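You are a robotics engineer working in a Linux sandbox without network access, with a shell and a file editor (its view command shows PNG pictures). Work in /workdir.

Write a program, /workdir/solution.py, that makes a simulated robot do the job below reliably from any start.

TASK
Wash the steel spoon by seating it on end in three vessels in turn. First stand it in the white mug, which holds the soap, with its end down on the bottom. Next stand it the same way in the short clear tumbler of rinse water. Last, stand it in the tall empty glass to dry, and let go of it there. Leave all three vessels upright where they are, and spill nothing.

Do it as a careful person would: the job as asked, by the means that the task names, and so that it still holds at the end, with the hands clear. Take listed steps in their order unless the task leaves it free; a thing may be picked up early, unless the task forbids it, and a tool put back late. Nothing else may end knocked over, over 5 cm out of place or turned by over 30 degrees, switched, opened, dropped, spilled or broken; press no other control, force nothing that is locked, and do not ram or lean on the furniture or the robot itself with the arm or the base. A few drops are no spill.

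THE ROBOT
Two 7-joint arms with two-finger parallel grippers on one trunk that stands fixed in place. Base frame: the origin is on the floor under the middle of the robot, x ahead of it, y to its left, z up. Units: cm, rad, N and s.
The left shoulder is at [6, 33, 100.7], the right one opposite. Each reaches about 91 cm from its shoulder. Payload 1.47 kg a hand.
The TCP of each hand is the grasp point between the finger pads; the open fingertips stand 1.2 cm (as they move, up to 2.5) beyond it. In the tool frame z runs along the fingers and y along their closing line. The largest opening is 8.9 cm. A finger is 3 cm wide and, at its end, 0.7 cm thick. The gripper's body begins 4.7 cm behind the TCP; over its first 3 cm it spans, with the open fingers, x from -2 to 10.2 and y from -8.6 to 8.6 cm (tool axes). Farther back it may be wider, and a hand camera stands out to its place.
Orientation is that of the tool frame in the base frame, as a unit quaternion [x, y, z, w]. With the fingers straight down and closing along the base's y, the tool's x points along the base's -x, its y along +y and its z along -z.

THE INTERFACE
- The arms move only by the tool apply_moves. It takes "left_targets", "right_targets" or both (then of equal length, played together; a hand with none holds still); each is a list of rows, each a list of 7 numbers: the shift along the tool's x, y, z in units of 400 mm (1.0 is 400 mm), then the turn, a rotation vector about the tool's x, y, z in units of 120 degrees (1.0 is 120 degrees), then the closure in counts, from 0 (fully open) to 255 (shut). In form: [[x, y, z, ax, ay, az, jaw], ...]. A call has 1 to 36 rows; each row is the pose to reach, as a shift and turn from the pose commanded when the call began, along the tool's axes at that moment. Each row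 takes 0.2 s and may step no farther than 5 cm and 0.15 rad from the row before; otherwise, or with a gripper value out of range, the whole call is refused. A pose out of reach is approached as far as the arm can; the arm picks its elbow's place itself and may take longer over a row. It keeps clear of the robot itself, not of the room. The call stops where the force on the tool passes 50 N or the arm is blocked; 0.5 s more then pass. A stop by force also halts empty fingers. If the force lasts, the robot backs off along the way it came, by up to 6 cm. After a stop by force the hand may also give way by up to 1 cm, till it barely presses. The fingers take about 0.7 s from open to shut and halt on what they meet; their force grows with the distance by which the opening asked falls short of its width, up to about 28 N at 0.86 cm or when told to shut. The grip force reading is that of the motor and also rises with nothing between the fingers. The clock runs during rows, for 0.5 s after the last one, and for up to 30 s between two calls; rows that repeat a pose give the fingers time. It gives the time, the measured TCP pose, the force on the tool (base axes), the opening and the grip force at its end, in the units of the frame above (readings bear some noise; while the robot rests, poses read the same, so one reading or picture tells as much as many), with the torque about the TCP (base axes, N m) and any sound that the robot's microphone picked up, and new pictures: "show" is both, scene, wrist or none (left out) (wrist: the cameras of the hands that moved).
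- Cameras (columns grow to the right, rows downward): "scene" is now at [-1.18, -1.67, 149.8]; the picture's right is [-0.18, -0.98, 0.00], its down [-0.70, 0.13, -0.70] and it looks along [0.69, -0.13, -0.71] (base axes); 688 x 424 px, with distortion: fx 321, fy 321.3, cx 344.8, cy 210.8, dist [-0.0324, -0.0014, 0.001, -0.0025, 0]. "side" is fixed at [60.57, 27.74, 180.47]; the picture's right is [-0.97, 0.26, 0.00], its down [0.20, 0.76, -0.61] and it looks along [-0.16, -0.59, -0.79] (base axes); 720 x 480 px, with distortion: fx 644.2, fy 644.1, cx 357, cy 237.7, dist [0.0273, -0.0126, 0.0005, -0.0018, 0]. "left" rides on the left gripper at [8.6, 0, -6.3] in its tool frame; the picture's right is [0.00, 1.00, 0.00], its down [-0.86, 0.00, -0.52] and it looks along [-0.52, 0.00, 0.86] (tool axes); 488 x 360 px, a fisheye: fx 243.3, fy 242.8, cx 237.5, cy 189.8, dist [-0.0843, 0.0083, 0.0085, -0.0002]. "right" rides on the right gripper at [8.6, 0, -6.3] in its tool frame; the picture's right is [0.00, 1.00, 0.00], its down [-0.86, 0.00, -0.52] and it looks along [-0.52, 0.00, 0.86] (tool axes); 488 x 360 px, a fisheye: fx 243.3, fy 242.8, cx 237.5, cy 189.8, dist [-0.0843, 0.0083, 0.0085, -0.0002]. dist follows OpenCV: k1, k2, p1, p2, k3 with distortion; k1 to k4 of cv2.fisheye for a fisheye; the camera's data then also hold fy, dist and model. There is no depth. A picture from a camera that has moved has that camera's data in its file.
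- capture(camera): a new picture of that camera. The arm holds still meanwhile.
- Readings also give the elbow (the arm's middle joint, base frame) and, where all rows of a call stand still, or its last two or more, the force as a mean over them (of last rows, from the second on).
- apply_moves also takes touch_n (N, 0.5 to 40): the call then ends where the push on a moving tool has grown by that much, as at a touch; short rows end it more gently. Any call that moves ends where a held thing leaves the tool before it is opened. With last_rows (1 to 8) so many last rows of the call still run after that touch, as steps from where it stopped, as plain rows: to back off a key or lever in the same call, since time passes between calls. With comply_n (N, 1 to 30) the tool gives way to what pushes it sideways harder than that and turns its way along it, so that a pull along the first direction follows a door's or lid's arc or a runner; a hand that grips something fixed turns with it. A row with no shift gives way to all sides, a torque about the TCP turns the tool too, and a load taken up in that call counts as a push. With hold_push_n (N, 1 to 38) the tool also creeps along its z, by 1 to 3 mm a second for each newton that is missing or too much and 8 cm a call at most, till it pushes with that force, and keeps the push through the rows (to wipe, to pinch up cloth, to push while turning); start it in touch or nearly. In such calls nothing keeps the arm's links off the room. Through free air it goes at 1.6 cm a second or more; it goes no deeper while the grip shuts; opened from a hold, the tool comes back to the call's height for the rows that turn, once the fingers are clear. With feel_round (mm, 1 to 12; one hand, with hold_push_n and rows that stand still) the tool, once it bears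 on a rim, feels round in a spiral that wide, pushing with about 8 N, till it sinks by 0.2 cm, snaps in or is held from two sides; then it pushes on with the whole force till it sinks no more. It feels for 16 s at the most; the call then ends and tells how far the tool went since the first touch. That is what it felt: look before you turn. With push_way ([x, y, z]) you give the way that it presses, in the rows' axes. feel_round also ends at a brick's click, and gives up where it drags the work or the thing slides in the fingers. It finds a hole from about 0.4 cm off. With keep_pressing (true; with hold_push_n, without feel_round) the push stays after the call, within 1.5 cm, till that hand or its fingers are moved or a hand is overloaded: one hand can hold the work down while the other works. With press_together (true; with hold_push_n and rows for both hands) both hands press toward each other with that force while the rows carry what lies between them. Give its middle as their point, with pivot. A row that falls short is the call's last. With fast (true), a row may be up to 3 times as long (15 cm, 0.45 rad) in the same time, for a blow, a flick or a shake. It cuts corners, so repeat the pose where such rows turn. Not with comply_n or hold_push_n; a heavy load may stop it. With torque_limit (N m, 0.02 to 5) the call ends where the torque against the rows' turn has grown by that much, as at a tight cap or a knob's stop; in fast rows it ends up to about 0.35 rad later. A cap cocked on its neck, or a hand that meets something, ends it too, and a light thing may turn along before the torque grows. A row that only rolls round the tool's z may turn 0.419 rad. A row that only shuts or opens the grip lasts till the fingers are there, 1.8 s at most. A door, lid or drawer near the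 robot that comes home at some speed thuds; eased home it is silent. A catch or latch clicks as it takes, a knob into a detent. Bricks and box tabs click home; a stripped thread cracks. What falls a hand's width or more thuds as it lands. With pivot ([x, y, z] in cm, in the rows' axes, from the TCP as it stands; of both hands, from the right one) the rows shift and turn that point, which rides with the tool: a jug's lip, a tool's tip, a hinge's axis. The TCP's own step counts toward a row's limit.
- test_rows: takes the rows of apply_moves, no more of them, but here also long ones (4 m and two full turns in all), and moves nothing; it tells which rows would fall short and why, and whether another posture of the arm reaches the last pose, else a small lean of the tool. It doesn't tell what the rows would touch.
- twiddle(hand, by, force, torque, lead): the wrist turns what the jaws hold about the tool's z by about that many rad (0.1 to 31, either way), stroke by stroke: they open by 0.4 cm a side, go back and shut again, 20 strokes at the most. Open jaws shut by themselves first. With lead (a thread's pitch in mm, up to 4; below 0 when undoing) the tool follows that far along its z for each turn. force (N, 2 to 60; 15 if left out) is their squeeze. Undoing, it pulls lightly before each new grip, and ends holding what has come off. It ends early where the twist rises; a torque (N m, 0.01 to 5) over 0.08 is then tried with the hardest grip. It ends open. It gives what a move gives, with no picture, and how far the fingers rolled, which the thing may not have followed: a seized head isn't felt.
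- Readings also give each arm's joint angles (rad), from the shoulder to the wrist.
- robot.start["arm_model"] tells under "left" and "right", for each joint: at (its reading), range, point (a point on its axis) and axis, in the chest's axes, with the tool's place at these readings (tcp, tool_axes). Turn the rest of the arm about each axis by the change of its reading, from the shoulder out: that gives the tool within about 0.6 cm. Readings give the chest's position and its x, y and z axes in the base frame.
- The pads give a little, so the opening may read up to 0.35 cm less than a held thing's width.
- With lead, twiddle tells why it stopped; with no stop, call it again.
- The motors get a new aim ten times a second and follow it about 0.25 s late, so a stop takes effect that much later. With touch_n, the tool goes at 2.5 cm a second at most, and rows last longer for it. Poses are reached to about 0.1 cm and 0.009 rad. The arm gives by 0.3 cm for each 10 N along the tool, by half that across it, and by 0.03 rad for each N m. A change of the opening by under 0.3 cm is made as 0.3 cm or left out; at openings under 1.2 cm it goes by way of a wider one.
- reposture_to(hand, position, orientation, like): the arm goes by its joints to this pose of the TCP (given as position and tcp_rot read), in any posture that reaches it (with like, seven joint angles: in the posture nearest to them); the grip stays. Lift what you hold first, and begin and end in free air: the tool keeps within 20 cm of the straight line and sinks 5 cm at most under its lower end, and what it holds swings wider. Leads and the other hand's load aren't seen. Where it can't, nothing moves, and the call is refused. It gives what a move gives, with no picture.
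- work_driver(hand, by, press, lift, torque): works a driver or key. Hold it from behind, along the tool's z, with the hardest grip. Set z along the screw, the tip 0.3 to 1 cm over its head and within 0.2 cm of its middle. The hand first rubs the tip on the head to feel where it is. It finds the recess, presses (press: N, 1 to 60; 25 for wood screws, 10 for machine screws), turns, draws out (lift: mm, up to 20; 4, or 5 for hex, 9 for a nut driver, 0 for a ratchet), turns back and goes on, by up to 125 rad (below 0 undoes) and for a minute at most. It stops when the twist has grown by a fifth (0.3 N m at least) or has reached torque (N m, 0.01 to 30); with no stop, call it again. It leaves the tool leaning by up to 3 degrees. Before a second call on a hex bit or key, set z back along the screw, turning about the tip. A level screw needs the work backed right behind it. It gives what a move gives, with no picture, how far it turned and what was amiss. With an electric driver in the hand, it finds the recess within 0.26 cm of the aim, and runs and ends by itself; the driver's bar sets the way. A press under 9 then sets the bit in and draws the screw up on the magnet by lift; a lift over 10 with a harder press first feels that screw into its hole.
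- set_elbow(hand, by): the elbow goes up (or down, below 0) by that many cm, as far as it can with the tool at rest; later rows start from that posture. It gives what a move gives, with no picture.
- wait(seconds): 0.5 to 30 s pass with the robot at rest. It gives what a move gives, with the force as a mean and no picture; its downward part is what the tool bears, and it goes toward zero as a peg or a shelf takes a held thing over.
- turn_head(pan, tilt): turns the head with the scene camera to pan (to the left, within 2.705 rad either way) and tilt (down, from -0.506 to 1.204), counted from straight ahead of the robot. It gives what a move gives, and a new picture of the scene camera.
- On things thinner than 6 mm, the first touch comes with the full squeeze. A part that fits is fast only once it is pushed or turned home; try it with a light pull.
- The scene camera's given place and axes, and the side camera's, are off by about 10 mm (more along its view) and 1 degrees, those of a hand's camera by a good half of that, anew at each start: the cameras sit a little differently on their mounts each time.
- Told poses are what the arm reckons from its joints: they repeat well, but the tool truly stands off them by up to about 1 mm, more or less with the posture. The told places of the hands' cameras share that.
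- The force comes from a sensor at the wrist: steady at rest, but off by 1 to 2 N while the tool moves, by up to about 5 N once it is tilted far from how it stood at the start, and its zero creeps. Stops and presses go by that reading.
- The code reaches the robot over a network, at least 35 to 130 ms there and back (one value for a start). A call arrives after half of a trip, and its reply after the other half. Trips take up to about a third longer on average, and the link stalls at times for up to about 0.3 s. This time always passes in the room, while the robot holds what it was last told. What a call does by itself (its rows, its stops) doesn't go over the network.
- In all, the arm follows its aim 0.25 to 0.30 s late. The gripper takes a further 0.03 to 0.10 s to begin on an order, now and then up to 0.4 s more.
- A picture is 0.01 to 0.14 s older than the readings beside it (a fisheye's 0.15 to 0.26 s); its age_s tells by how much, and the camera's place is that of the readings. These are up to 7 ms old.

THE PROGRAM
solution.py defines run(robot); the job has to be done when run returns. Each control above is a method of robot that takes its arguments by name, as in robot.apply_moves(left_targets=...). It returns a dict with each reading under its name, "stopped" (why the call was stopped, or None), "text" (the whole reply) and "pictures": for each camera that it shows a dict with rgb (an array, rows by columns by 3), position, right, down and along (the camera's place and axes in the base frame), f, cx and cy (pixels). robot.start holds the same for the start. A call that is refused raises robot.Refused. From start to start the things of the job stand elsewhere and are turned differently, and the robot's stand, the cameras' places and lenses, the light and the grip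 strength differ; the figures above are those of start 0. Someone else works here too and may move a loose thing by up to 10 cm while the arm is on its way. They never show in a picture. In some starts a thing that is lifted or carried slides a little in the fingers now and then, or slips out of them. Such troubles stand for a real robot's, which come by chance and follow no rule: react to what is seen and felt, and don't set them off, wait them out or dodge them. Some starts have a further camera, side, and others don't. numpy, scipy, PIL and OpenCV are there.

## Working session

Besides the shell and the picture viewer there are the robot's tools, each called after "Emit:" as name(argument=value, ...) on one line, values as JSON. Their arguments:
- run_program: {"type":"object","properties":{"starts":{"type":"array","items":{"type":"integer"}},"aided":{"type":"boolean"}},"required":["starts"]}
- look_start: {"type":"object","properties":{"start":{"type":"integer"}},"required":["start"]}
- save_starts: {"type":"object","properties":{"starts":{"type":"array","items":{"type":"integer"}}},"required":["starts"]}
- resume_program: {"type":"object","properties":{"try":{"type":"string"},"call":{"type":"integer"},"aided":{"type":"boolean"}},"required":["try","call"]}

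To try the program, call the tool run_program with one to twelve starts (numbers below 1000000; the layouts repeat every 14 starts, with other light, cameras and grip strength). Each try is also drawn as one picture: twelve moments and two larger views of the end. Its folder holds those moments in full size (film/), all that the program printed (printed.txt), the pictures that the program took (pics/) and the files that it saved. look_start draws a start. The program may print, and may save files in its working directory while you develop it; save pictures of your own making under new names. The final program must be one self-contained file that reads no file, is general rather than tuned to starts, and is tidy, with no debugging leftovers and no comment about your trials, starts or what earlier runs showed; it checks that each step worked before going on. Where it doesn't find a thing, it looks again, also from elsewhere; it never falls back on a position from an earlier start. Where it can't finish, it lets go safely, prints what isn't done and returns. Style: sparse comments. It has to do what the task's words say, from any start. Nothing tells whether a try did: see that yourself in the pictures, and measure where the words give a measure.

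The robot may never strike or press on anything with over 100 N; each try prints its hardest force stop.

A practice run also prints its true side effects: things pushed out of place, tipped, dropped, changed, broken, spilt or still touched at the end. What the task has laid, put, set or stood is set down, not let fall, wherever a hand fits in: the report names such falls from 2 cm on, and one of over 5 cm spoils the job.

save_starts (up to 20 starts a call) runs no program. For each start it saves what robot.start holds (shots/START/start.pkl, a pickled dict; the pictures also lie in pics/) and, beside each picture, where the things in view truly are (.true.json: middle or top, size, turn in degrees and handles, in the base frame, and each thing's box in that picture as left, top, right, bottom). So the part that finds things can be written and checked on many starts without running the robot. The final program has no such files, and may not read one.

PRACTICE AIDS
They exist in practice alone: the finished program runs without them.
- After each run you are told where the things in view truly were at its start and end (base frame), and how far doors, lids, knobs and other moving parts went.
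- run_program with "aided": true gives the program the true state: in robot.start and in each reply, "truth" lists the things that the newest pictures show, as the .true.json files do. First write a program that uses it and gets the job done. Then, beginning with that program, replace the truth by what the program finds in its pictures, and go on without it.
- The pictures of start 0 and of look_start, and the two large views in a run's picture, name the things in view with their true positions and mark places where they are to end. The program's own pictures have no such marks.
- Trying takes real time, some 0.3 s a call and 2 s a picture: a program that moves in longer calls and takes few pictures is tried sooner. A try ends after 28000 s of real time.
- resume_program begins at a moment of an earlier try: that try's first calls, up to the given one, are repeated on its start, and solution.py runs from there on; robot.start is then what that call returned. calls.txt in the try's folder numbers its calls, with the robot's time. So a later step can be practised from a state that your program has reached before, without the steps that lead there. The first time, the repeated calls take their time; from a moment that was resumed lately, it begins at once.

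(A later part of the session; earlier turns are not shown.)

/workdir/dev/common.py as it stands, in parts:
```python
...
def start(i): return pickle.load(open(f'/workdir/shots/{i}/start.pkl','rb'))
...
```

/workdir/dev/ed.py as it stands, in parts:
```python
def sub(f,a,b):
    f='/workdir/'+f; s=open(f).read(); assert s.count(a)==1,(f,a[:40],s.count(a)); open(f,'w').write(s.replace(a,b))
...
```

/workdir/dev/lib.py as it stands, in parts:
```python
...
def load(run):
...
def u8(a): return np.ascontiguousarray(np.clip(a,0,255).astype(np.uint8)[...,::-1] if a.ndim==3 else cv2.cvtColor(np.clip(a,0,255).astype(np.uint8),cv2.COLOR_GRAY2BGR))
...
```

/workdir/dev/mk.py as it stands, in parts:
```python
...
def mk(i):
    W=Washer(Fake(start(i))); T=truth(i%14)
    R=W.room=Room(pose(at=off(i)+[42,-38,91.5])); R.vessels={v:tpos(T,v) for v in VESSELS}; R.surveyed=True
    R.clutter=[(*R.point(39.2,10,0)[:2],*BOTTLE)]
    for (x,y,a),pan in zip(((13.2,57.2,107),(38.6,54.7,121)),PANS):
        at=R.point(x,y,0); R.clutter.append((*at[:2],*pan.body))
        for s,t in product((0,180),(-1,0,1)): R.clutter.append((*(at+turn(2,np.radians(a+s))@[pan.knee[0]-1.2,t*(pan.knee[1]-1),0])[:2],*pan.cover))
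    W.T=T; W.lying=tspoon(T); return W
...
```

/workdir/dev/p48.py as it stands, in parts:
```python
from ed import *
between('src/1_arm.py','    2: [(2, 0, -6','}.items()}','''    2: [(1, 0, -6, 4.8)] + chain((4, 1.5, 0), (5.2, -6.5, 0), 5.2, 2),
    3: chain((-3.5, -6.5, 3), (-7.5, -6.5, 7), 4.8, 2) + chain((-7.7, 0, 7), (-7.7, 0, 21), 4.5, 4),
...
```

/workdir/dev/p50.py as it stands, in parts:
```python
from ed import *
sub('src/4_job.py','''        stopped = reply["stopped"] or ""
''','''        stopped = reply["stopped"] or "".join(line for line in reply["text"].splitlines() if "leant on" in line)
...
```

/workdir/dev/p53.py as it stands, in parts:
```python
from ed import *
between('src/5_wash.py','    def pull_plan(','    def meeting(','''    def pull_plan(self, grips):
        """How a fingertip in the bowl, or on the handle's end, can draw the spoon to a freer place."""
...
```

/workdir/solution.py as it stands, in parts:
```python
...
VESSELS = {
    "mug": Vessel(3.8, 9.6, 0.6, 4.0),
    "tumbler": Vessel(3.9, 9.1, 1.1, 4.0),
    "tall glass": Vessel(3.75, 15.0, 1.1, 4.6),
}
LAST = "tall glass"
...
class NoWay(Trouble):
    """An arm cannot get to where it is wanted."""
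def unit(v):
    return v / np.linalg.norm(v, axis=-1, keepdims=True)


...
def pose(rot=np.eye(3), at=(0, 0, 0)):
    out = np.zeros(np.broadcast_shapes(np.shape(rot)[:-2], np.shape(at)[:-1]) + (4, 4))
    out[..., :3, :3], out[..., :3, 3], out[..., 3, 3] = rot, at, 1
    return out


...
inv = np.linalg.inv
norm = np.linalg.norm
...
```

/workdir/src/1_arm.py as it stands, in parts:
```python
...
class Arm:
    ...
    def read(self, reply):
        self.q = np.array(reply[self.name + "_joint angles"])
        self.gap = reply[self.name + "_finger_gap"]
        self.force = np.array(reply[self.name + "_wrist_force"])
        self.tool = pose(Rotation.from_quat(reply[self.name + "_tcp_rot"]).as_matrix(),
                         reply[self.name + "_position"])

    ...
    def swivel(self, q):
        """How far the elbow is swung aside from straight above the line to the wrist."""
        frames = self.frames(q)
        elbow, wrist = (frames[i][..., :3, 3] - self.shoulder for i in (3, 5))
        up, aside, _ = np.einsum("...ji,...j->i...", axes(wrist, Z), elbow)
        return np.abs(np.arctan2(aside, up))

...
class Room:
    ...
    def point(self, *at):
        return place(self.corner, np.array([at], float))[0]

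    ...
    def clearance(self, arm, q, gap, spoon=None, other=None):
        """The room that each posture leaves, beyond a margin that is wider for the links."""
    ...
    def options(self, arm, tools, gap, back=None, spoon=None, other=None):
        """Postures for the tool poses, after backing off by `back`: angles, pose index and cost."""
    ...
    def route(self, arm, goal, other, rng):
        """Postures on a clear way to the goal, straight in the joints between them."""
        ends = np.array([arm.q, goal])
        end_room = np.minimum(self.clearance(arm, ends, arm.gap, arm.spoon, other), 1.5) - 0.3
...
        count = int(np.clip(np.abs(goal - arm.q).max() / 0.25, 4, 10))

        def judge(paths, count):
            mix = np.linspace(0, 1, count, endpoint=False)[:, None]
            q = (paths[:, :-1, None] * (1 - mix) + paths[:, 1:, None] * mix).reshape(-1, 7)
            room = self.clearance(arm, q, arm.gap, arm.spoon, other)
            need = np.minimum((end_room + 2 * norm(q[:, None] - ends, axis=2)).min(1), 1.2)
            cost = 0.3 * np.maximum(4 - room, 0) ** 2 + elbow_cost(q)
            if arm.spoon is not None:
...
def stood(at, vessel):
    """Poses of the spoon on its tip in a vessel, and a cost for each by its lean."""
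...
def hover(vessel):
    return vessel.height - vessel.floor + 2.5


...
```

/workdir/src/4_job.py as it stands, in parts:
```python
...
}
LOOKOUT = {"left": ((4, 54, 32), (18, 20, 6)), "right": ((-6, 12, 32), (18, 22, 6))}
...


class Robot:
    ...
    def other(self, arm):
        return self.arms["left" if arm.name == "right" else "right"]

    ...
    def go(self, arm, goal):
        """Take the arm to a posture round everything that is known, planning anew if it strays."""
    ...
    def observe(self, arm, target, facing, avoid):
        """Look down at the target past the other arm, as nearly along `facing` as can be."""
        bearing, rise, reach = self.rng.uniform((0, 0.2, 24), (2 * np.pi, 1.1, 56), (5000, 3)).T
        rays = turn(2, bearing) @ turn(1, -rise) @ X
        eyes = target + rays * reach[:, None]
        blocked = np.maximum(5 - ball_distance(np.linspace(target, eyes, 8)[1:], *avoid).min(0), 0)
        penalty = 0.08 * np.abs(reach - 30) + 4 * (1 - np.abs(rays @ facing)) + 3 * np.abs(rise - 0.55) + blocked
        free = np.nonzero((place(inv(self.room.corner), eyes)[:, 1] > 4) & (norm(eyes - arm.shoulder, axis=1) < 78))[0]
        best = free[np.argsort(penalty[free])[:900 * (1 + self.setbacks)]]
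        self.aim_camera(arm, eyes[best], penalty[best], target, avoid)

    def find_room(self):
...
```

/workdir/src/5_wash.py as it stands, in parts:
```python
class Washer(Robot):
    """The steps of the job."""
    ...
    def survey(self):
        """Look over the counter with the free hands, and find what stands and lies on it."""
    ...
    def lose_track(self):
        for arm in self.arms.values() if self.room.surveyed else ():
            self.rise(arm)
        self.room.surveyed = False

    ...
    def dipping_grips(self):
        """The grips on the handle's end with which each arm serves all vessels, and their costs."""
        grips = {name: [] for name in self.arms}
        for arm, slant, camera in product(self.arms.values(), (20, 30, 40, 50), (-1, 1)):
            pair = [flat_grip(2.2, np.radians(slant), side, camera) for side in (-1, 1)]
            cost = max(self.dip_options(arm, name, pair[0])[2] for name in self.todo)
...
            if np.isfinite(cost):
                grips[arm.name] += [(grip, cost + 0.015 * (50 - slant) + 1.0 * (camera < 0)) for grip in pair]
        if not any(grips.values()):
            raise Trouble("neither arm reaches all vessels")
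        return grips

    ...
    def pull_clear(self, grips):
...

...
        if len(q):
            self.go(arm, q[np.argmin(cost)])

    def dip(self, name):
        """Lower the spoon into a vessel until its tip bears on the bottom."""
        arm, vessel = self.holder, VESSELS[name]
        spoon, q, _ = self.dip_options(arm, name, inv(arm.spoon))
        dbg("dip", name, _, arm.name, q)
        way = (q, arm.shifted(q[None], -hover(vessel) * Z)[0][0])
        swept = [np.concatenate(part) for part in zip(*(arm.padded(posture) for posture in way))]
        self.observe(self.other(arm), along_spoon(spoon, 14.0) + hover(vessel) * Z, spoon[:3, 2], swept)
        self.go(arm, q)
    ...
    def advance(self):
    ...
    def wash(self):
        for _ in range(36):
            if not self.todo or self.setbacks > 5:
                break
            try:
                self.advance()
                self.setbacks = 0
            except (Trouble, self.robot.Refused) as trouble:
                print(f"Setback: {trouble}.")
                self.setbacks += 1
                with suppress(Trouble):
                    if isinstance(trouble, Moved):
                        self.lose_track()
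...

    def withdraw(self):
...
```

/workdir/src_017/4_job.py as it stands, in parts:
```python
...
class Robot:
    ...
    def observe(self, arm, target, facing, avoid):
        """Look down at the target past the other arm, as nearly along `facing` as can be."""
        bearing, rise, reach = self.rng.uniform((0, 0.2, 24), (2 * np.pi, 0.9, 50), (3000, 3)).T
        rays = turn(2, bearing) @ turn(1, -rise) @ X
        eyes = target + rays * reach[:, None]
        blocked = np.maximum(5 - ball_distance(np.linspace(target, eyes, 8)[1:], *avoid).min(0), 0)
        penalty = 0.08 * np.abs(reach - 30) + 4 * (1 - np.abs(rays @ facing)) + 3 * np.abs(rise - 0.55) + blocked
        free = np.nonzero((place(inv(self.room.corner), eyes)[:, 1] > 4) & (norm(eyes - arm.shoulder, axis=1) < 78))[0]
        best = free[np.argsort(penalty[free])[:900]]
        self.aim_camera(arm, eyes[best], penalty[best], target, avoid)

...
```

```bash
cd /workdir/dev; cat > e60.py <<'E'
from mk import *
log,notes=pickle.load(open('/workdir/runs/019_start41/log.pkl','rb'))
pickle.dump(([(a,b,{k:v for k,v in c.items() if k!='pictures'}) for a,b,c in log],notes),open('l41.pkl','wb'))
W=mk(13)
for n in (155,179,187,212,220):
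    r=[r for _,_,r in log[:n+1] if 'left_position' in r][-1]
    for a in W.arms.values(): a.read(r); print(n,a.name,a.q,a.tool[:3,3],a.tool[:3,2],a.swivel(a.q).round(2),W.room.clearance(a,a.q[None],a.gap,None,W.other(a)),W.room.clearance(a,a.q[None],a.gap))
ims=[[r['pictures']['scene']['rgb'] for _,k,r in log[:n+1] if k.get('camera')=='scene'][-1] for n in (179,212)]
cv2.imwrite('m0.png',u8(np.hstack(ims)))
E
python3 e60.py
```

```text
155 left [-0.4   0.25  0.99  1.66  0.42  1.04  0.08] [ 52.78  -3.88 110.29] [-0.03 -0.61 -0.79] 0.25 [6.79] [6.79]
155 right [-1.14 -0.26  1.09  1.8   0.97  1.31  0.32] [ 56.16 -14.08 116.19] [ 0.24  0.64 -0.73] 0.3 [5.65] [6.48]
179 left [ 0.56  0.66  0.78  1.12 -1.57  0.75 -1.85] [ 53.13 -31.31 120.54] [ 0.81 -0.48 -0.33] 0.5 [-6.23] [7.54]
179 right [-0.56 -0.53  0.18  1.38  0.32  1.82  2.87] [ 36.11 -33.32 138.48] [ 0.47  0.05 -0.88] 0.44 [3.57] [3.88]
187 left [ 0.55  0.61  0.72  1.19 -1.59  0.66 -1.84] [ 52.59 -31.16 120.39] [ 0.8  -0.51 -0.3 ] 0.43 [4.62] [8.37]
187 right [-0.56 -0.53  0.18  1.38  0.32  1.82  2.87] [ 36.11 -33.31 138.47] [ 0.47  0.05 -0.88] 0.44 [3.88] [3.88]
212 left [ 0.73  0.58  0.81  1.26 -1.68  0.94 -1.71] [ 39.22 -36.16 119.89] [ 0.81 -0.51 -0.3 ] 0.46 [5.55] [5.83]
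212 right [-0.18 -0.4   1.53  2.26 -0.75  1.96  1.8 ] [ 26.65 -14.23 108.28] [ 0.52 -0.85 -0.03] 0.43 [0.64] [0.76]
220 left [ 0.73  0.67  0.86  1.11 -1.51  0.93 -1.94] [ 40.62 -37.16 119.94] [ 0.74 -0.53 -0.42] 0.56 [-0.31] [4.97]
220 right [-0.18 -0.4   1.53  2.26 -0.75  1.96  1.8 ] [ 26.66 -14.23 108.28] [ 0.52 -0.85 -0.03] 0.43 [-0.31] [0.76]
```

View /workdir/dev/m0.png

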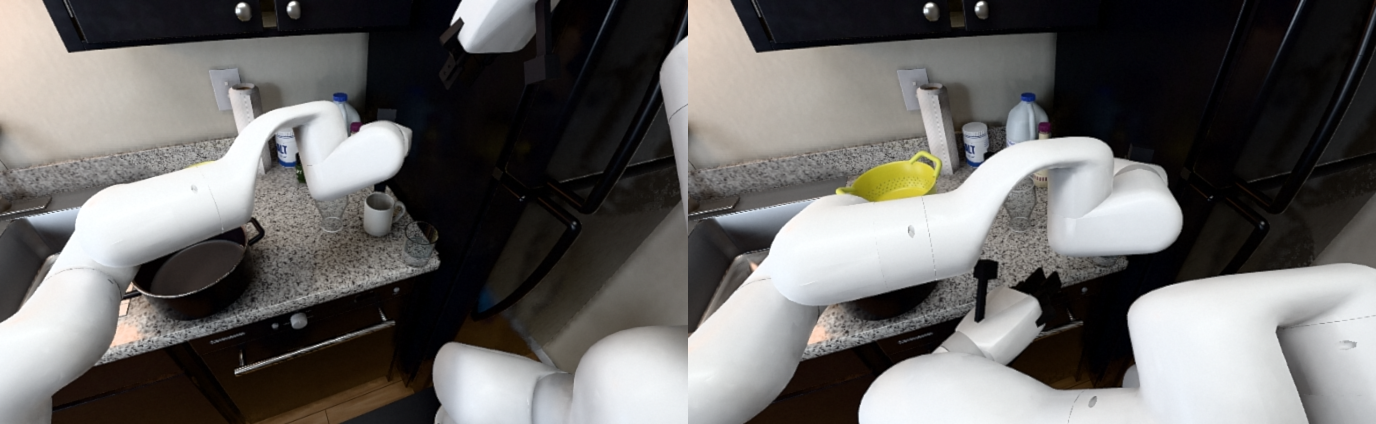

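```bash
cd /workdir/dev; cat > p54.py <<'E'
from ed import *
sub('src/1_arm.py','''        count = int(np.clip(np.abs(goal''','''        if end_room[1] < -1.3:
            raise NoWay(f"no room for the {arm.name} arm where it is to go")
        count = int(np.clip(np.abs(goal''')
sub('src/4_job.py','''((-6, 12, 32), (18, 22, 6))}
''','''((-6, 12, 32), (18, 22, 6))}
OWN_SIDE = {"left": (22, 37, 0), "right": (18, 15, 0)}
''')
sub('src/4_job.py','(2 * np.pi, 0.9, 50), (3000, 3)','(2 * np.pi, 1.1, 56), (5000, 3)')
sub('src/4_job.py','[:900]]','[:900 * (1 + self.setbacks)]]')
sub('src/5_wash.py','''            if np.isfinite(cost):
                grips[arm.name] +=''','''            cost += 0.15 * max(0, *(abs(self.room.vessels[name][1] - arm.shoulder[1]) - 55 for name in self.todo))
            if np.isfinite(cost):
                grips[arm.name] +=''')
sub('src/5_wash.py','''    def dip(self, name):''','''    def stand_aside(self, arm):
        """Hold the spoon upright over the arm's own side of the counter, to let the other arm by."""
        spoons, _ = stood(self.room.point(*OWN_SIDE[arm.name])[:2], VESSELS[LAST])
        tools = pose(at=hover(VESSELS[LAST]) * Z) @ spoons @ inv(arm.spoon)
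        q, _, cost = self.room.options(arm, tools, arm.gap, spoon=arm.spoon, other=self.other(arm))
        if len(q):
            self.go(arm, q[np.argmin(cost)])

    def dip(self, name):''')
sub('src/5_wash.py','''                if isinstance(trouble, Moved):
                    with suppress(Trouble):
                        self.lose_track()
''','''                with suppress(Trouble):
                    if isinstance(trouble, Moved):
                        self.lose_track()
                    elif isinstance(trouble, NoWay) and self.holder:
                        self.stand_aside(self.holder)
''')
E
python3 p54.py; cat force1.py; cat > force4.py <<'E'


# stop once the spoon is in a hand; on some starts force a pull by the handle's end first
def run(robot):
    W=Washer(robot); W.find_room(); W.survey()
    if round(robot.start['truth'][0]['centre'][0],1) is not None and abs([t for t in robot.start['truth'] if t['name']=='spoon'][0]['yaw'])<90:
        rs=np.resize; np.resize=lambda a,n: rs([2.0],n)
        lw=Washer.pick_plan; L0=W.lying
        Washer.pick_plan=lambda s,l,g:(abs(norm(l[:3,3]-L0[:3,3])-7)+3*abs(unit(l[:3,3]-L0[:3,3])[0]),)
        try: W.pull_clear(W.dipping_grips())
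        except Trouble as t: print(t); W.lose_track()
        np.resize=rs; Washer.pick_plan=lw
    for _ in range(9):
        try: W.advance()
        except Trouble as t: print('Setback',t); W.lose_track()
        if W.holder: break
    if W.holder: W.stand_aside(W.holder)
E
cat ../src/[0-9]_*.py force4.py rec.py > ../solution.py
```

```text
_pick=Washer.pick_up
def _pick_once(s):
    if not getattr(s,'_pulled',0):
        s._pulled=1
        return s.pull_clear(s.dipping_grips())
    return _pick(s)
Washer.pick_up=_pick_once
_dip=Washer.dip
def _dip_once(s,name):
    if name=='tumbler' and not getattr(s,'_put',0):
        s._put=1
        return s.put_down(s.holder)
    return _dip(s,name)
Washer.dip=_dip_once
```

Emit:
run_program(starts=[43,44,37,38,32], aided=true)

```text
start 43: the program ran to its end; ended at 301 s after 212 calls; force stops 0; side effects: spoon is still touched; picture: runs/020_start43/film.png
truly, at the start (base frame, cm): spoon middle [62.0, -9.0, 92.4], turned 180.0 degrees; mug middle [48.6, -31.1, 96.2], turned 97.0 degrees; tumbler middle [54.5, -17.5, 96.1], turned -70.0 degrees; tall glass middle [64.2, -36.8, 99.0], turned 179.0 degrees; black pot middle [55.6, 14.5, 96.8], turned -163.0 degrees
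truly, at the end (base frame, cm): spoon middle [65.0, -5.8, 118.4], turned -161.0 degrees; mug middle [48.6, -31.1, 96.2], turned 97.0 degrees; tumbler middle [54.5, -17.5, 96.1], turned -70.0 degrees; tall glass middle [64.2, -36.8, 99.0], turned 179.0 degrees; black pot middle [55.6, 14.5, 96.8], turned -163.0 degrees; lid middle [88.0, -17.0, 100.9], turned 180.0 degrees; colander middle [80.3, 11.5, 98.5], turned -148.0 degrees; lid middle [81.2, -33.0, 111.7], turned -158.0 degrees; parsley jar middle [88.0, -17.0, 96.4], turned 180.0 degrees; dressing bottle middle [81.2, -33.0, 101.9], turned -158.0 degrees; paper towel roll middle [100.8, -3.5, 105.5], turned -110.0 degrees; lid middle [100.8, -15.0, 104.9], turned -150.0 degrees; lid middle [95.2, -32.5, 115.9], turned 172.0 degrees; dishwasher program dial middle [44.5, -5.0, 79.5], turned to 0.0 degrees (shut 0.0, open 240.0); dishwasher power button middle [45.4, 1.0, 78.9], slid to -0.0 (shut 0.0, open 0.2); milk jug middle [93.8, -32.3, 103.9], turned 172.0 degrees
truly, parts that move: dishwasher program dial turns from 0 (shut) to 240 (open) degrees: 0 at the start, 0 to 0 on the way, 0 at the end; dishwasher power button slides from 0 (shut) to 2 (open) mm: -0 at the start, -0 to -0 on the way, -0 at the end; dishwasher start button slides from 0 (shut) to 2 (open) mm: -0 at the start, -0 to -0 on the way, -0 at the end; near dish cupboard door turns from 0 (shut) to 105 (open) degrees: 0 at the start, 0 to 0 on the way, 0 at the end; upper light switch turns from 0 (shut) to 36 (open) degrees: 36 at the start, 36 to 36 on the way, 36 at the end; lower light switch turns from 0 (shut) to 36 (open) degrees: 36 at the start, 36 to 36 on the way, 36 at the end
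Setback the fingers did not get the spoon
  posture off 167 [-0.25  0.    0.26  0.01 -0.01 -0.01 -0.  ] [ 0.03  0.05  0.23  1.65  0.87  1.28 -2.29]
real 1014 cpu 59

start 44: the program ran to its end; ended at 279 s after 201 calls; force stops 0; side effects: spoon is still touched; picture: runs/020_start44/film.png
truly, at the start (base frame, cm): spoon middle [67.0, -4.0, 92.4], turned 180.0 degrees; mug middle [69.2, -33.1, 96.2], turned -13.0 degrees; tumbler middle [59.9, -20.3, 96.1], turned -9.0 degrees; tall glass middle [75.8, -13.6, 99.0], turned -122.0 degrees; black pot middle [60.6, 19.5, 96.8], turned -163.0 degrees
truly, at the end (base frame, cm): spoon middle [69.9, -1.0, 118.4], turned -159.0 degrees; mug middle [69.2, -33.1, 96.2], turned -13.0 degrees; tumbler middle [59.9, -20.3, 96.1], turned -9.0 degrees; tall glass middle [75.8, -13.6, 99.0], turned -122.0 degrees; black pot middle [60.6, 19.5, 96.8], turned -163.0 degrees; lid middle [93.0, -12.0, 100.9], turned 180.0 degrees; colander middle [85.3, 16.5, 98.5], turned -148.0 degrees; lid middle [86.2, -28.0, 111.7], turned -158.0 degrees; parsley jar middle [93.0, -12.0, 96.4], turned 180.0 degrees; dressing bottle middle [86.2, -28.0, 101.9], turned -158.0 degrees; paper towel roll middle [105.8, 1.5, 105.5], turned -110.0 degrees; lid middle [105.8, -10.0, 104.9], turned -150.0 degrees; lid middle [100.2, -27.5, 115.9], turned 172.0 degrees; dishwasher program dial middle [49.5, 0.0, 79.5], turned to 0.0 degrees (shut 0.0, open 240.0); milk jug middle [98.8, -27.3, 103.9], turned 172.0 degrees; salt canister middle [105.8, -10.0, 98.4], turned -150.0 degrees
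truly, parts that move: dishwasher program dial turns from 0 (shut) to 240 (open) degrees: 0 at the start, 0 to 0 on the way, 0 at the end
Setback the fingers did not get the spoon
  ! 128 apply_moves 182.7 ['stopped in row 4 (right hand): the held thing left the tool; the commanded pose is now the measured one']
Setback the spoon slipped out
real 942 cpu 61

start 37: the program ran to its end; ended at 197 s after 132 calls; force stops 0; side effects: spoon is still touched; picture: runs/020_start37/film.png
truly, at the start (base frame, cm): spoon middle [71.7, -9.7, 92.4], turned 0.0 degrees; mug middle [49.4, -34.9, 96.2], turned 72.0 degrees; tumbler middle [56.2, -20.8, 96.1], turned -136.0 degrees; tall glass middle [63.5, -34.1, 99.0], turned 121.0 degrees; black pot middle [55.6, 14.5, 96.8], turned -163.0 degrees
truly, at the end (base frame, cm): spoon middle [60.2, -28.6, 118.4], turned 55.0 degrees; mug middle [49.4, -34.9, 96.2], turned 72.0 degrees; tumbler middle [56.2, -20.8, 96.1], turned -136.0 degrees; tall glass middle [63.5, -34.1, 99.0], turned 121.0 degrees; lid middle [81.2, -33.0, 111.7], turned -158.0 degrees; black pot middle [55.6, 14.5, 96.8], turned -163.0 degrees; dressing bottle middle [81.2, -33.0, 101.9], turned -158.0 degrees; colander middle [80.3, 11.5, 98.5], turned -148.0 degrees; lid middle [88.0, -17.0, 100.9], turned 180.0 degrees; lid middle [95.2, -32.5, 115.9], turned 172.0 degrees; parsley jar middle [88.0, -17.0, 96.4], turned 180.0 degrees; milk jug middle [93.8, -32.3, 103.9], turned 172.0 degrees; dishwasher power button middle [45.4, 1.0, 78.9], slid to -0.0 (shut 0.0, open 0.2); dishwasher start button middle [45.4, -33.0, 78.9], slid to -0.0 (shut 0.0, open 0.2); dishwasher program dial middle [44.5, -5.0, 79.5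], turned to 0.0 degrees (shut 0.0, open 240.0); side plate middle [93.5, 8.0, 139.6], turned 180.0 degrees
truly, parts that move: dishwasher program dial turns from 0 (shut) to 240 (open) degrees: 0 at the start, 0 to 0 on the way, 0 at the end; dishwasher power button slides from 0 (shut) to 2 (open) mm: -0 at the start, -0 to -0 on the way, -0 at the end; dishwasher start button slides from 0 (shut) to 2 (open) mm: -0 at the start, -0 to -0 on the way, -0 at the end
  posture off 73 [ 0.25 -0.   -0.26 -0.    0.01 -0.   -0.01] [ 0.23  0.04  0.26  1.4  -0.3   1.62  2.35]
real 584 cpu 43

start 38: the program ran to its end; ended at 211 s after 144 calls; force stops 0; side effects: spoon is still touched; picture: runs/020_start38/film.png
truly, at the start (base frame, cm): spoon middle [66.0, -5.1, 92.4], turned 2.0 degrees; mug middle [53.7, -24.6, 96.2], turned -106.0 degrees; tumbler middle [50.5, -6.5, 96.1], turned 88.0 degrees; tall glass middle [73.8, -16.7, 99.0], turned 146.0 degrees; black pot middle [60.6, 19.5, 96.8], turned -163.0 degrees
truly, at the end (base frame, cm): spoon middle [69.3, -1.6, 117.7], turned 61.0 degrees; mug middle [53.7, -24.6, 96.2], turned -106.0 degrees; tumbler middle [50.5, -6.5, 96.1], turned 88.0 degrees; tall glass middle [73.8, -16.7, 99.0], turned 146.0 degrees; black pot middle [60.6, 19.5, 96.8], turned -163.0 degrees; colander middle [85.3, 16.5, 98.5], turned -148.0 degrees; lid middle [93.0, -12.0, 100.9], turned 180.0 degrees; lid middle [86.2, -28.0, 111.7], turned -158.0 degrees; parsley jar middle [93.0, -12.0, 96.4], turned 180.0 degrees; dressing bottle middle [86.2, -28.0, 101.9], turned -158.0 degrees; paper towel roll middle [105.8, 1.5, 105.5], turned -110.0 degrees; lid middle [105.8, -10.0, 104.9],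 turned -150.0 degrees; dishwasher program dial middle [49.5, 0.0, 79.5], turned to 0.0 degrees (shut 0.0, open 240.0); lid middle [100.2, -27.5, 115.9], turned 172.0 degrees; dishwasher power button middle [50.4, 6.0, 78.9], slid to -0.0 (shut 0.0, open 0.2); salt canister middle [105.8, -10.0, 98.4], turned -150.0 degrees
truly, parts that move: dishwasher program dial turns from 0 (shut) to 240 (open) degrees: 0 at the start, 0 to 0 on the way, 0 at the end; dishwasher power button slides from 0 (shut) to 2 (open) mm: -0 at the start, -0 to -0 on the way, -0 at the end

real 476 cpu 44

start 32: the program ran to its end; ended at 184 s after 134 calls; force stops 0; side effects: spoon is still touched; picture: runs/020_start32/film.png
truly, at the start (base frame, cm): spoon middle [65.4, -23.5, 92.4], turned -13.0 degrees; mug middle [51.4, -37.0, 96.2], turned 101.0 degrees; tumbler middle [44.7, -13.1, 96.1], turned 27.0 degrees; tall glass middle [64.8, -35.2, 99.0], turned 158.0 degrees; black pot middle [50.6, 14.5, 96.8], turned -163.0 degrees
truly, at the end (base frame, cm): spoon middle [58.1, -5.6, 118.3], turned -21.0 degrees; mug middle [51.4, -37.0, 96.2], turned 101.0 degrees; tumbler middle [44.7, -13.1, 96.1], turned 27.0 degrees; tall glass middle [64.8, -35.2, 99.0], turned 158.0 degrees; black pot middle [50.6, 14.5, 96.8], turned -163.0 degrees; colander middle [75.3, 11.5, 98.5], turned -148.0 degrees; lid middle [83.0, -17.0, 100.9], turned 180.0 degrees; lid middle [76.2, -33.0, 111.7], turned -158.0 degrees; parsley jar middle [83.0, -17.0, 96.4], turned 180.0 degrees; dressing bottle middle [76.2, -33.0, 101.9], turned -158.0 degrees; paper towel roll middle [95.8, -3.5, 105.5], turned -110.0 degrees; lid middle [95.8, -15.0, 104.9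], turned -150.0 degrees; dishwasher program dial middle [39.5, -5.0, 79.5], turned to 0.0 degrees (shut 0.0, open 240.0); lid middle [90.2, -32.5, 115.9], turned 172.0 degrees; salt canister middle [95.8, -15.0, 98.4], turned -150.0 degrees
truly, parts that move: dishwasher program dial turns from 0 (shut) to 240 (open) degrees: 0 at the start, 0 to 0 on the way, 0 at the end; far dish cupboard door turns from 0 (shut) to 88 (open) degrees: 0 at the start, 0 to 0 on the way, 0 at the end
  posture off 26 [-0.26  0.    0.26  0.    0.   -0.   -0.  ] [ 0.8  -0.01 -0.44  1.53  0.15  1.53 -1.89]
  ! 66 apply_moves 96.7 ['stopped in row 4 (right hand): the held thing left the tool; the commanded pose is now the measured one']
the spoon slipped out
real 568 cpu 40
```

```bash
cd /workdir; ls; ls runs | tail -20; for s in 37 38 32 43 44; do echo "== $s"; tail -40 runs/020_start$s/out.txt | cut -c1-200; done
```

```text
dev
pics
runs
shots
solution.py
src
src_013
src_017
src_aided
start0
017_start38
017_start39
018_start5
019_start40
019_start41
019_start42
019_start43
019_start44
019_start45
019_start46
019_start47
019_start49
019_start51
019_start52
019_start53
020_start32
020_start37
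020_start38
020_start43
020_start44
== 37
[52] calibration 1458 0.02 [0.93 1.55 0.9 ]
[52] rings 10.6 [0.67 0.53 0.1  0.11]
[52] pan True [55.11 14.47] (106, 0.38)
[52] pan False [55.11 14.47] (156, 0.16)
[52] pan True [80.59 11.83] (34, 0.2)
[52] pan False [80.59 11.83] (120, 0.47)
[52] cap 0.89
[52] rings 9.35 [0.76 0.64 0.21 0.24]
[52] rings 15.0 [0.75 0.05 0.1  0.07]
[52] light [0.83 0.63]
[52] room [ 42.63 -43.11] 0.01 [ 48.97 -36.7 ] [ 56.26 -20.57] [ 63.65 -34.2 ]
[52] lying [0.55 0.48 0.3  0.35 0.52 0.46 0.29 0.36] [0.36 0.22 0.16]
[52] spoon 0.55 [71.71 -9.6  92.73] [1.   0.01 0.01] 1.0
[52] pull 6.99 right [-0. -7.  0.] [-0.06  0.01 -1.  ]
[60] still there 0.54 0.27
[63] touched 0.43
  posture off 73 [ 0.25 -0.   -0.26 -0.    0.01 -0.   -0.01] [ 0.23  0.04  0.26  1.4  -0.3   1.62  2.35]
[108] rings 9.35 [0.76 0.65 0.22 0.24]
[108] rings 15.0 [0.71 0.09 0.1  0.07]
[108] light [0.84 0.6 ]
[108] room [ 42.63 -43.11] 0.01 [ 48.92 -36.7 ] [ 56.21 -20.62] [ 63.59 -34.15]
[108] lying [0.58 0.51 0.57 0.5  0.3  0.3  0.34 0.3 ] [0.37 0.21 0.18]
[108] spoon 0.58 [ 71.63 -13.7   92.76] [0.94 0.34 0.01] 1.0
[108] picker 6.81 right [ 0.18 -0.03 -0.98  9.85  0.06  2.74]
[118] still there 0.55 0.22
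[121] touched -0.0
[124] still there 0.52 0.17
[126] gap 0.76
== 38
[50] calibration 1262 0.02 [1.38 1.41 1.11]
[50] rings 10.6 [0.67 0.57 0.11 0.14]
[50] pan True [60.48 18.88] (106, 0.38)
[50] pan False [60.48 18.88] (116, 0.17)
[50] pan True [85.52 16.77] (28, 0.22)
[50] pan False [85.52 16.77] (122, 0.43)
[50] cap 0.88
[50] rings 9.35 [0.69 0.63 0.31 0.23]
[50] rings 15.0 [0.62 0.05 0.19 0.1 ]
[50] light [1.04 0.57]
[50] room [ 47.38 -38.12] 0.0 [ 54.28 -23.07] [50.53 -6.62] [ 73.73 -16.77]
[50] lying [0.54 0.49 0.28 0.28 0.22 0.24 0.24 0.25] [0.36 0.19 0.15]
[50] spoon 0.54 [66.15 -5.17 92.75] [1.   0.03 0.01] 1.0
[50] pull 10.35 right [3.5  6.06 0.  ] [-0.22  0.48 -0.85]
[67] still there 0.55 0.11
[70] touched 0.33
[125] rings 9.35 [0.71 0.64 0.29 0.15]
[125] rings 15.0 [0.66 0.04 0.17 0.17]
[125] light [1.03 0.57]
[125] room [ 47.38 -38.12] 0.0 [ 54.33 -23.12] [50.58 -6.57] [ 73.68 -16.67]
[125] lying [0.53 0.46 0.53 0.46 0.23 0.25 0.28 0.32] [0.34 0.21 0.15]
[125] spoon 0.53 [67.29 -3.53 92.83] [ 0.99 -0.1   0.  ] 0.95
[125] picker 4.48 left [ 0.37  0.28 -0.88 10.96 -0.55  2.72]
[132] still there 0.44 0.1
[135] touched 0.06
[138] still there 0.43 0.13
[140] gap 0.68
== 32
  posture off 26 [-0.26  0.    0.26  0.    0.   -0.   -0.  ] [ 0.8  -0.01 -0.44  1.53  0.15  1.53 -1.89]
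[51] calibration 1486 0.02 [1.23 0.76 1.07]
[51] rings 10.6 [0.69 0.52 0.12 0.08]
[51] pan True [50.12 14.08] (108, 0.41)
[51] pan False [50.12 14.08] (152, 0.17)
[51] pan True [75.42 11.88] (56, 0.2)
[51] pan False [75.42 11.88] (120, 0.38)
[51] cap 0.9
[51] rings 9.35 [0.81 0.71 0.21 0.25]
[51] rings 15.0 [0.78 0.06 0.11 0.08]
[51] light [0.83 0.63]
[51] room [ 37.38 -43.12] 0.0 [ 51.68 -39.07] [ 44.73 -13.12] [ 64.83 -35.52]
[51] lying [0.57 0.53 0.34 0.37 0.33 0.35 0.31 0.34] [0.38 0.24 0.19]
[51] spoon 0.57 [ 65.4  -23.62  92.75] [ 0.97 -0.23  0.  ] 1.0
[51] pull 6.37 right [0. 7. 0.] [-0.18 -0.18 -0.97]
[61] still there 0.52 0.16
[64] touched 0.22
  ! 66 apply_moves 96.7 ['stopped in row 4 (right hand): the held thing left the tool; the commanded pose is now the measured one']
the spoon slipped out
[110] rings 9.35 [0.81 0.7  0.23 0.17]
[110] rings 15.0 [0.77 0.12 0.11 0.04]
[110] light [0.78 0.66]
[110] room [ 37.38 -43.12] 0.0 [ 51.68 -39.07] [ 44.63 -13.12] [ 64.73 -35.47]
[110] lying [0.58 0.52 0.33 0.38 0.31 0.34 0.32 0.32] [0.37 0.23 0.19]
[110] spoon 0.58 [ 65.12 -17.74  92.74] [ 0.93 -0.36  0.01] 1.0
[110] picker 5.3 left [ 0.52  0.   -0.85  9.46 -0.    2.94]
[121] still there 0.47 0.48
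[124] touched 0.03
[127] still there 0.49 0.31
[129] gap 0.71
== 43
[53] calibration 1369 0.02 [1.67 0.73 1.19]
[53] rings 10.6 [0.68 0.57 0.1  0.12]
[53] pan True [55.12 14.52] (106, 0.36)
[53] pan False [55.12 14.52] (156, 0.18)
[53] pan True [80.43 11.92] (34, 0.21)
[53] pan False [80.43 11.92] (120, 0.42)
[53] cap 0.91
[53] rings 9.35 [0.75 0.66 0.19 0.24]
[53] rings 15.0 [0.82 0.04 0.08 0.03]
[53] light [1.02 0.61]
[53] room [ 42.38 -42.88] 0.0 [ 48.78 -32.97] [ 54.43 -17.47] [ 64.38 -36.87]
[53] lying [0.58 0.5  0.23 0.32 0.27 0.32 0.57 0.49] [0.4  0.2  0.13]
[53] spoon 0.58 [61.95 -8.96 92.74] [-1.    0.    0.01] 1.0
[53] picker 4.26 left [-0.2   0.05 -0.98 10.19 -0.09  2.76]
[61] still there 0.36 0.12
[64] touched -0.06
[67] still there 0.12 2.63
[67] gap 2.8
Setback the fingers did not get the spoon
[113] rings 9.35 [0.76 0.68 0.17 0.15]
[113] rings 15.0 [0.82 0.06 0.1  0.11]
[113] light [0.9  0.63]
[113] room [ 42.38 -42.88] 0.0 [ 48.78 -32.97] [ 54.48 -17.27] [ 64.18 -36.92]
[113] lying [0.36 0.29 0.19 0.23 0.31 0.27 0.18 0.23] [0.21 0.14 0.12]
[113] spoon 0.36 [65.28  0.23 92.83] [-0.99 -0.13  0.  ] 0.98
[113] pull 8.42 right [ 3.5  -6.06  0.  ] [-0.27  0.67 -0.7 ]
[131] still there 0.33 0.23
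[134] touched -0.17
  posture off 167 [-0.25  0.    0.26  0.01 -0.01 -0.01 -0.  ] [ 0.03  0.05  0.23  1.65  0.87  1.28 -2.29]
[188] rings 9.35 [0.77 0.68 0.27 0.19]
[188] rings 15.0 [0.83 0.07 0.1  0.08]
[188] light [0.91 0.62]
[188] room [ 42.38 -42.88] 0.0 [ 48.78 -32.97] [ 54.38 -17.32] [ 64.13 -36.97]
[188] lying [0.43 0.39 0.43 0.38 0.2  0.2  0.19 0.26] [0.29 0.18 0.12]
[188] spoon 0.43 [68.74 -5.9  92.76] [-0.99 -0.13  0.  ] 0.98
[188] picker 4.92 left [-0.38 -0.19 -0.91 10.05  0.39  2.84]
[196] still there 0.36 0.41
[199] touched -0.06
[202] still there 0.37 0.34
[204] gap 0.8
== 44
[49] rings 10.6 [0.68 0.53 0.21 0.13]
[49] pan True [60.22 19.12] (106, 0.41)
[49] pan False [60.22 19.12] (162, 0.16)
[49] pan True [85.78 16.52] (28, 0.21)
[49] pan False [85.78 16.52] (122, 0.39)
[49] cap 0.88
[49] rings 9.35 [0.81 0.71 0.26 0.29]
[49] rings 15.0 [0.63 0.14 0.12 0.02]
[49] light [0.83 0.57]
[49] room [ 47.38 -37.88] 0.0 [ 67.33 -32.87] [ 59.88 -20.17] [ 75.58 -13.62]
[49] lying [0.54 0.46 0.26 0.3  0.24 0.31 0.54 0.45] [0.37 0.2  0.13]
[49] spoon 0.54 [66.93 -3.99 92.74] [-1.    0.    0.01] 1.0
[49] picker 4.68 left [-0.38  0.03 -0.92 10.06 -0.05  2.91]
[56] still there 0.39 0.38
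[59] touched 0.09
[62] still there 0.11 6.76
[62] gap 2.81
Setback the fingers did not get the spoon
[116] rings 9.35 [0.81 0.69 0.29 0.22]
[116] rings 15.0 [0.64 0.15 0.01 0.11]
[116] light [0.87 0.6 ]
[116] room [ 47.38 -37.88] 0.0 [ 67.28 -32.82] [ 59.78 -20.17] [ 75.58 -13.57]
[116] lying [0.58 0.5  0.28 0.35 0.28 0.32 0.55 0.46] [0.36 0.2  0.15]
[116] spoon 0.58 [61.63 -0.12 92.68] [-1.    0.03  0.01] 1.0
[116] pull 4.31 right [-0. -7.  0.] [ 0.31  0.24 -0.92]
[123] still there 0.44 0.16
[126] touched -0.13
  ! 128 apply_moves 182.7 ['stopped in row 4 (right hand): the held thing left the tool; the commanded pose is now the measured one']
Setback the spoon slipped out
[178] rings 9.35 [0.79 0.7  0.28 0.27]
[178] rings 15.0 [0.64 0.13 0.14 0.02]
[178] light [0.84 0.56]
[178] room [ 47.38 -37.88] 0.0 [ 67.28 -32.87] [ 59.78 -20.22] [ 75.58 -13.62]
[178] lying [0.54 0.47 0.22 0.26 0.23 0.24 0.26 0.27] [0.34 0.19 0.14]
[178] spoon 0.54 [61.7  -6.91 92.8 ] [-1.    0.03  0.  ] 0.96
[178] picker 3.24 left [-0.19 -0.29 -0.94 10.18  0.5   2.63]
[184] still there 0.42 0.11
[187] touched -0.03
[190] still there 0.38 0.24
[192] gap 0.76
```

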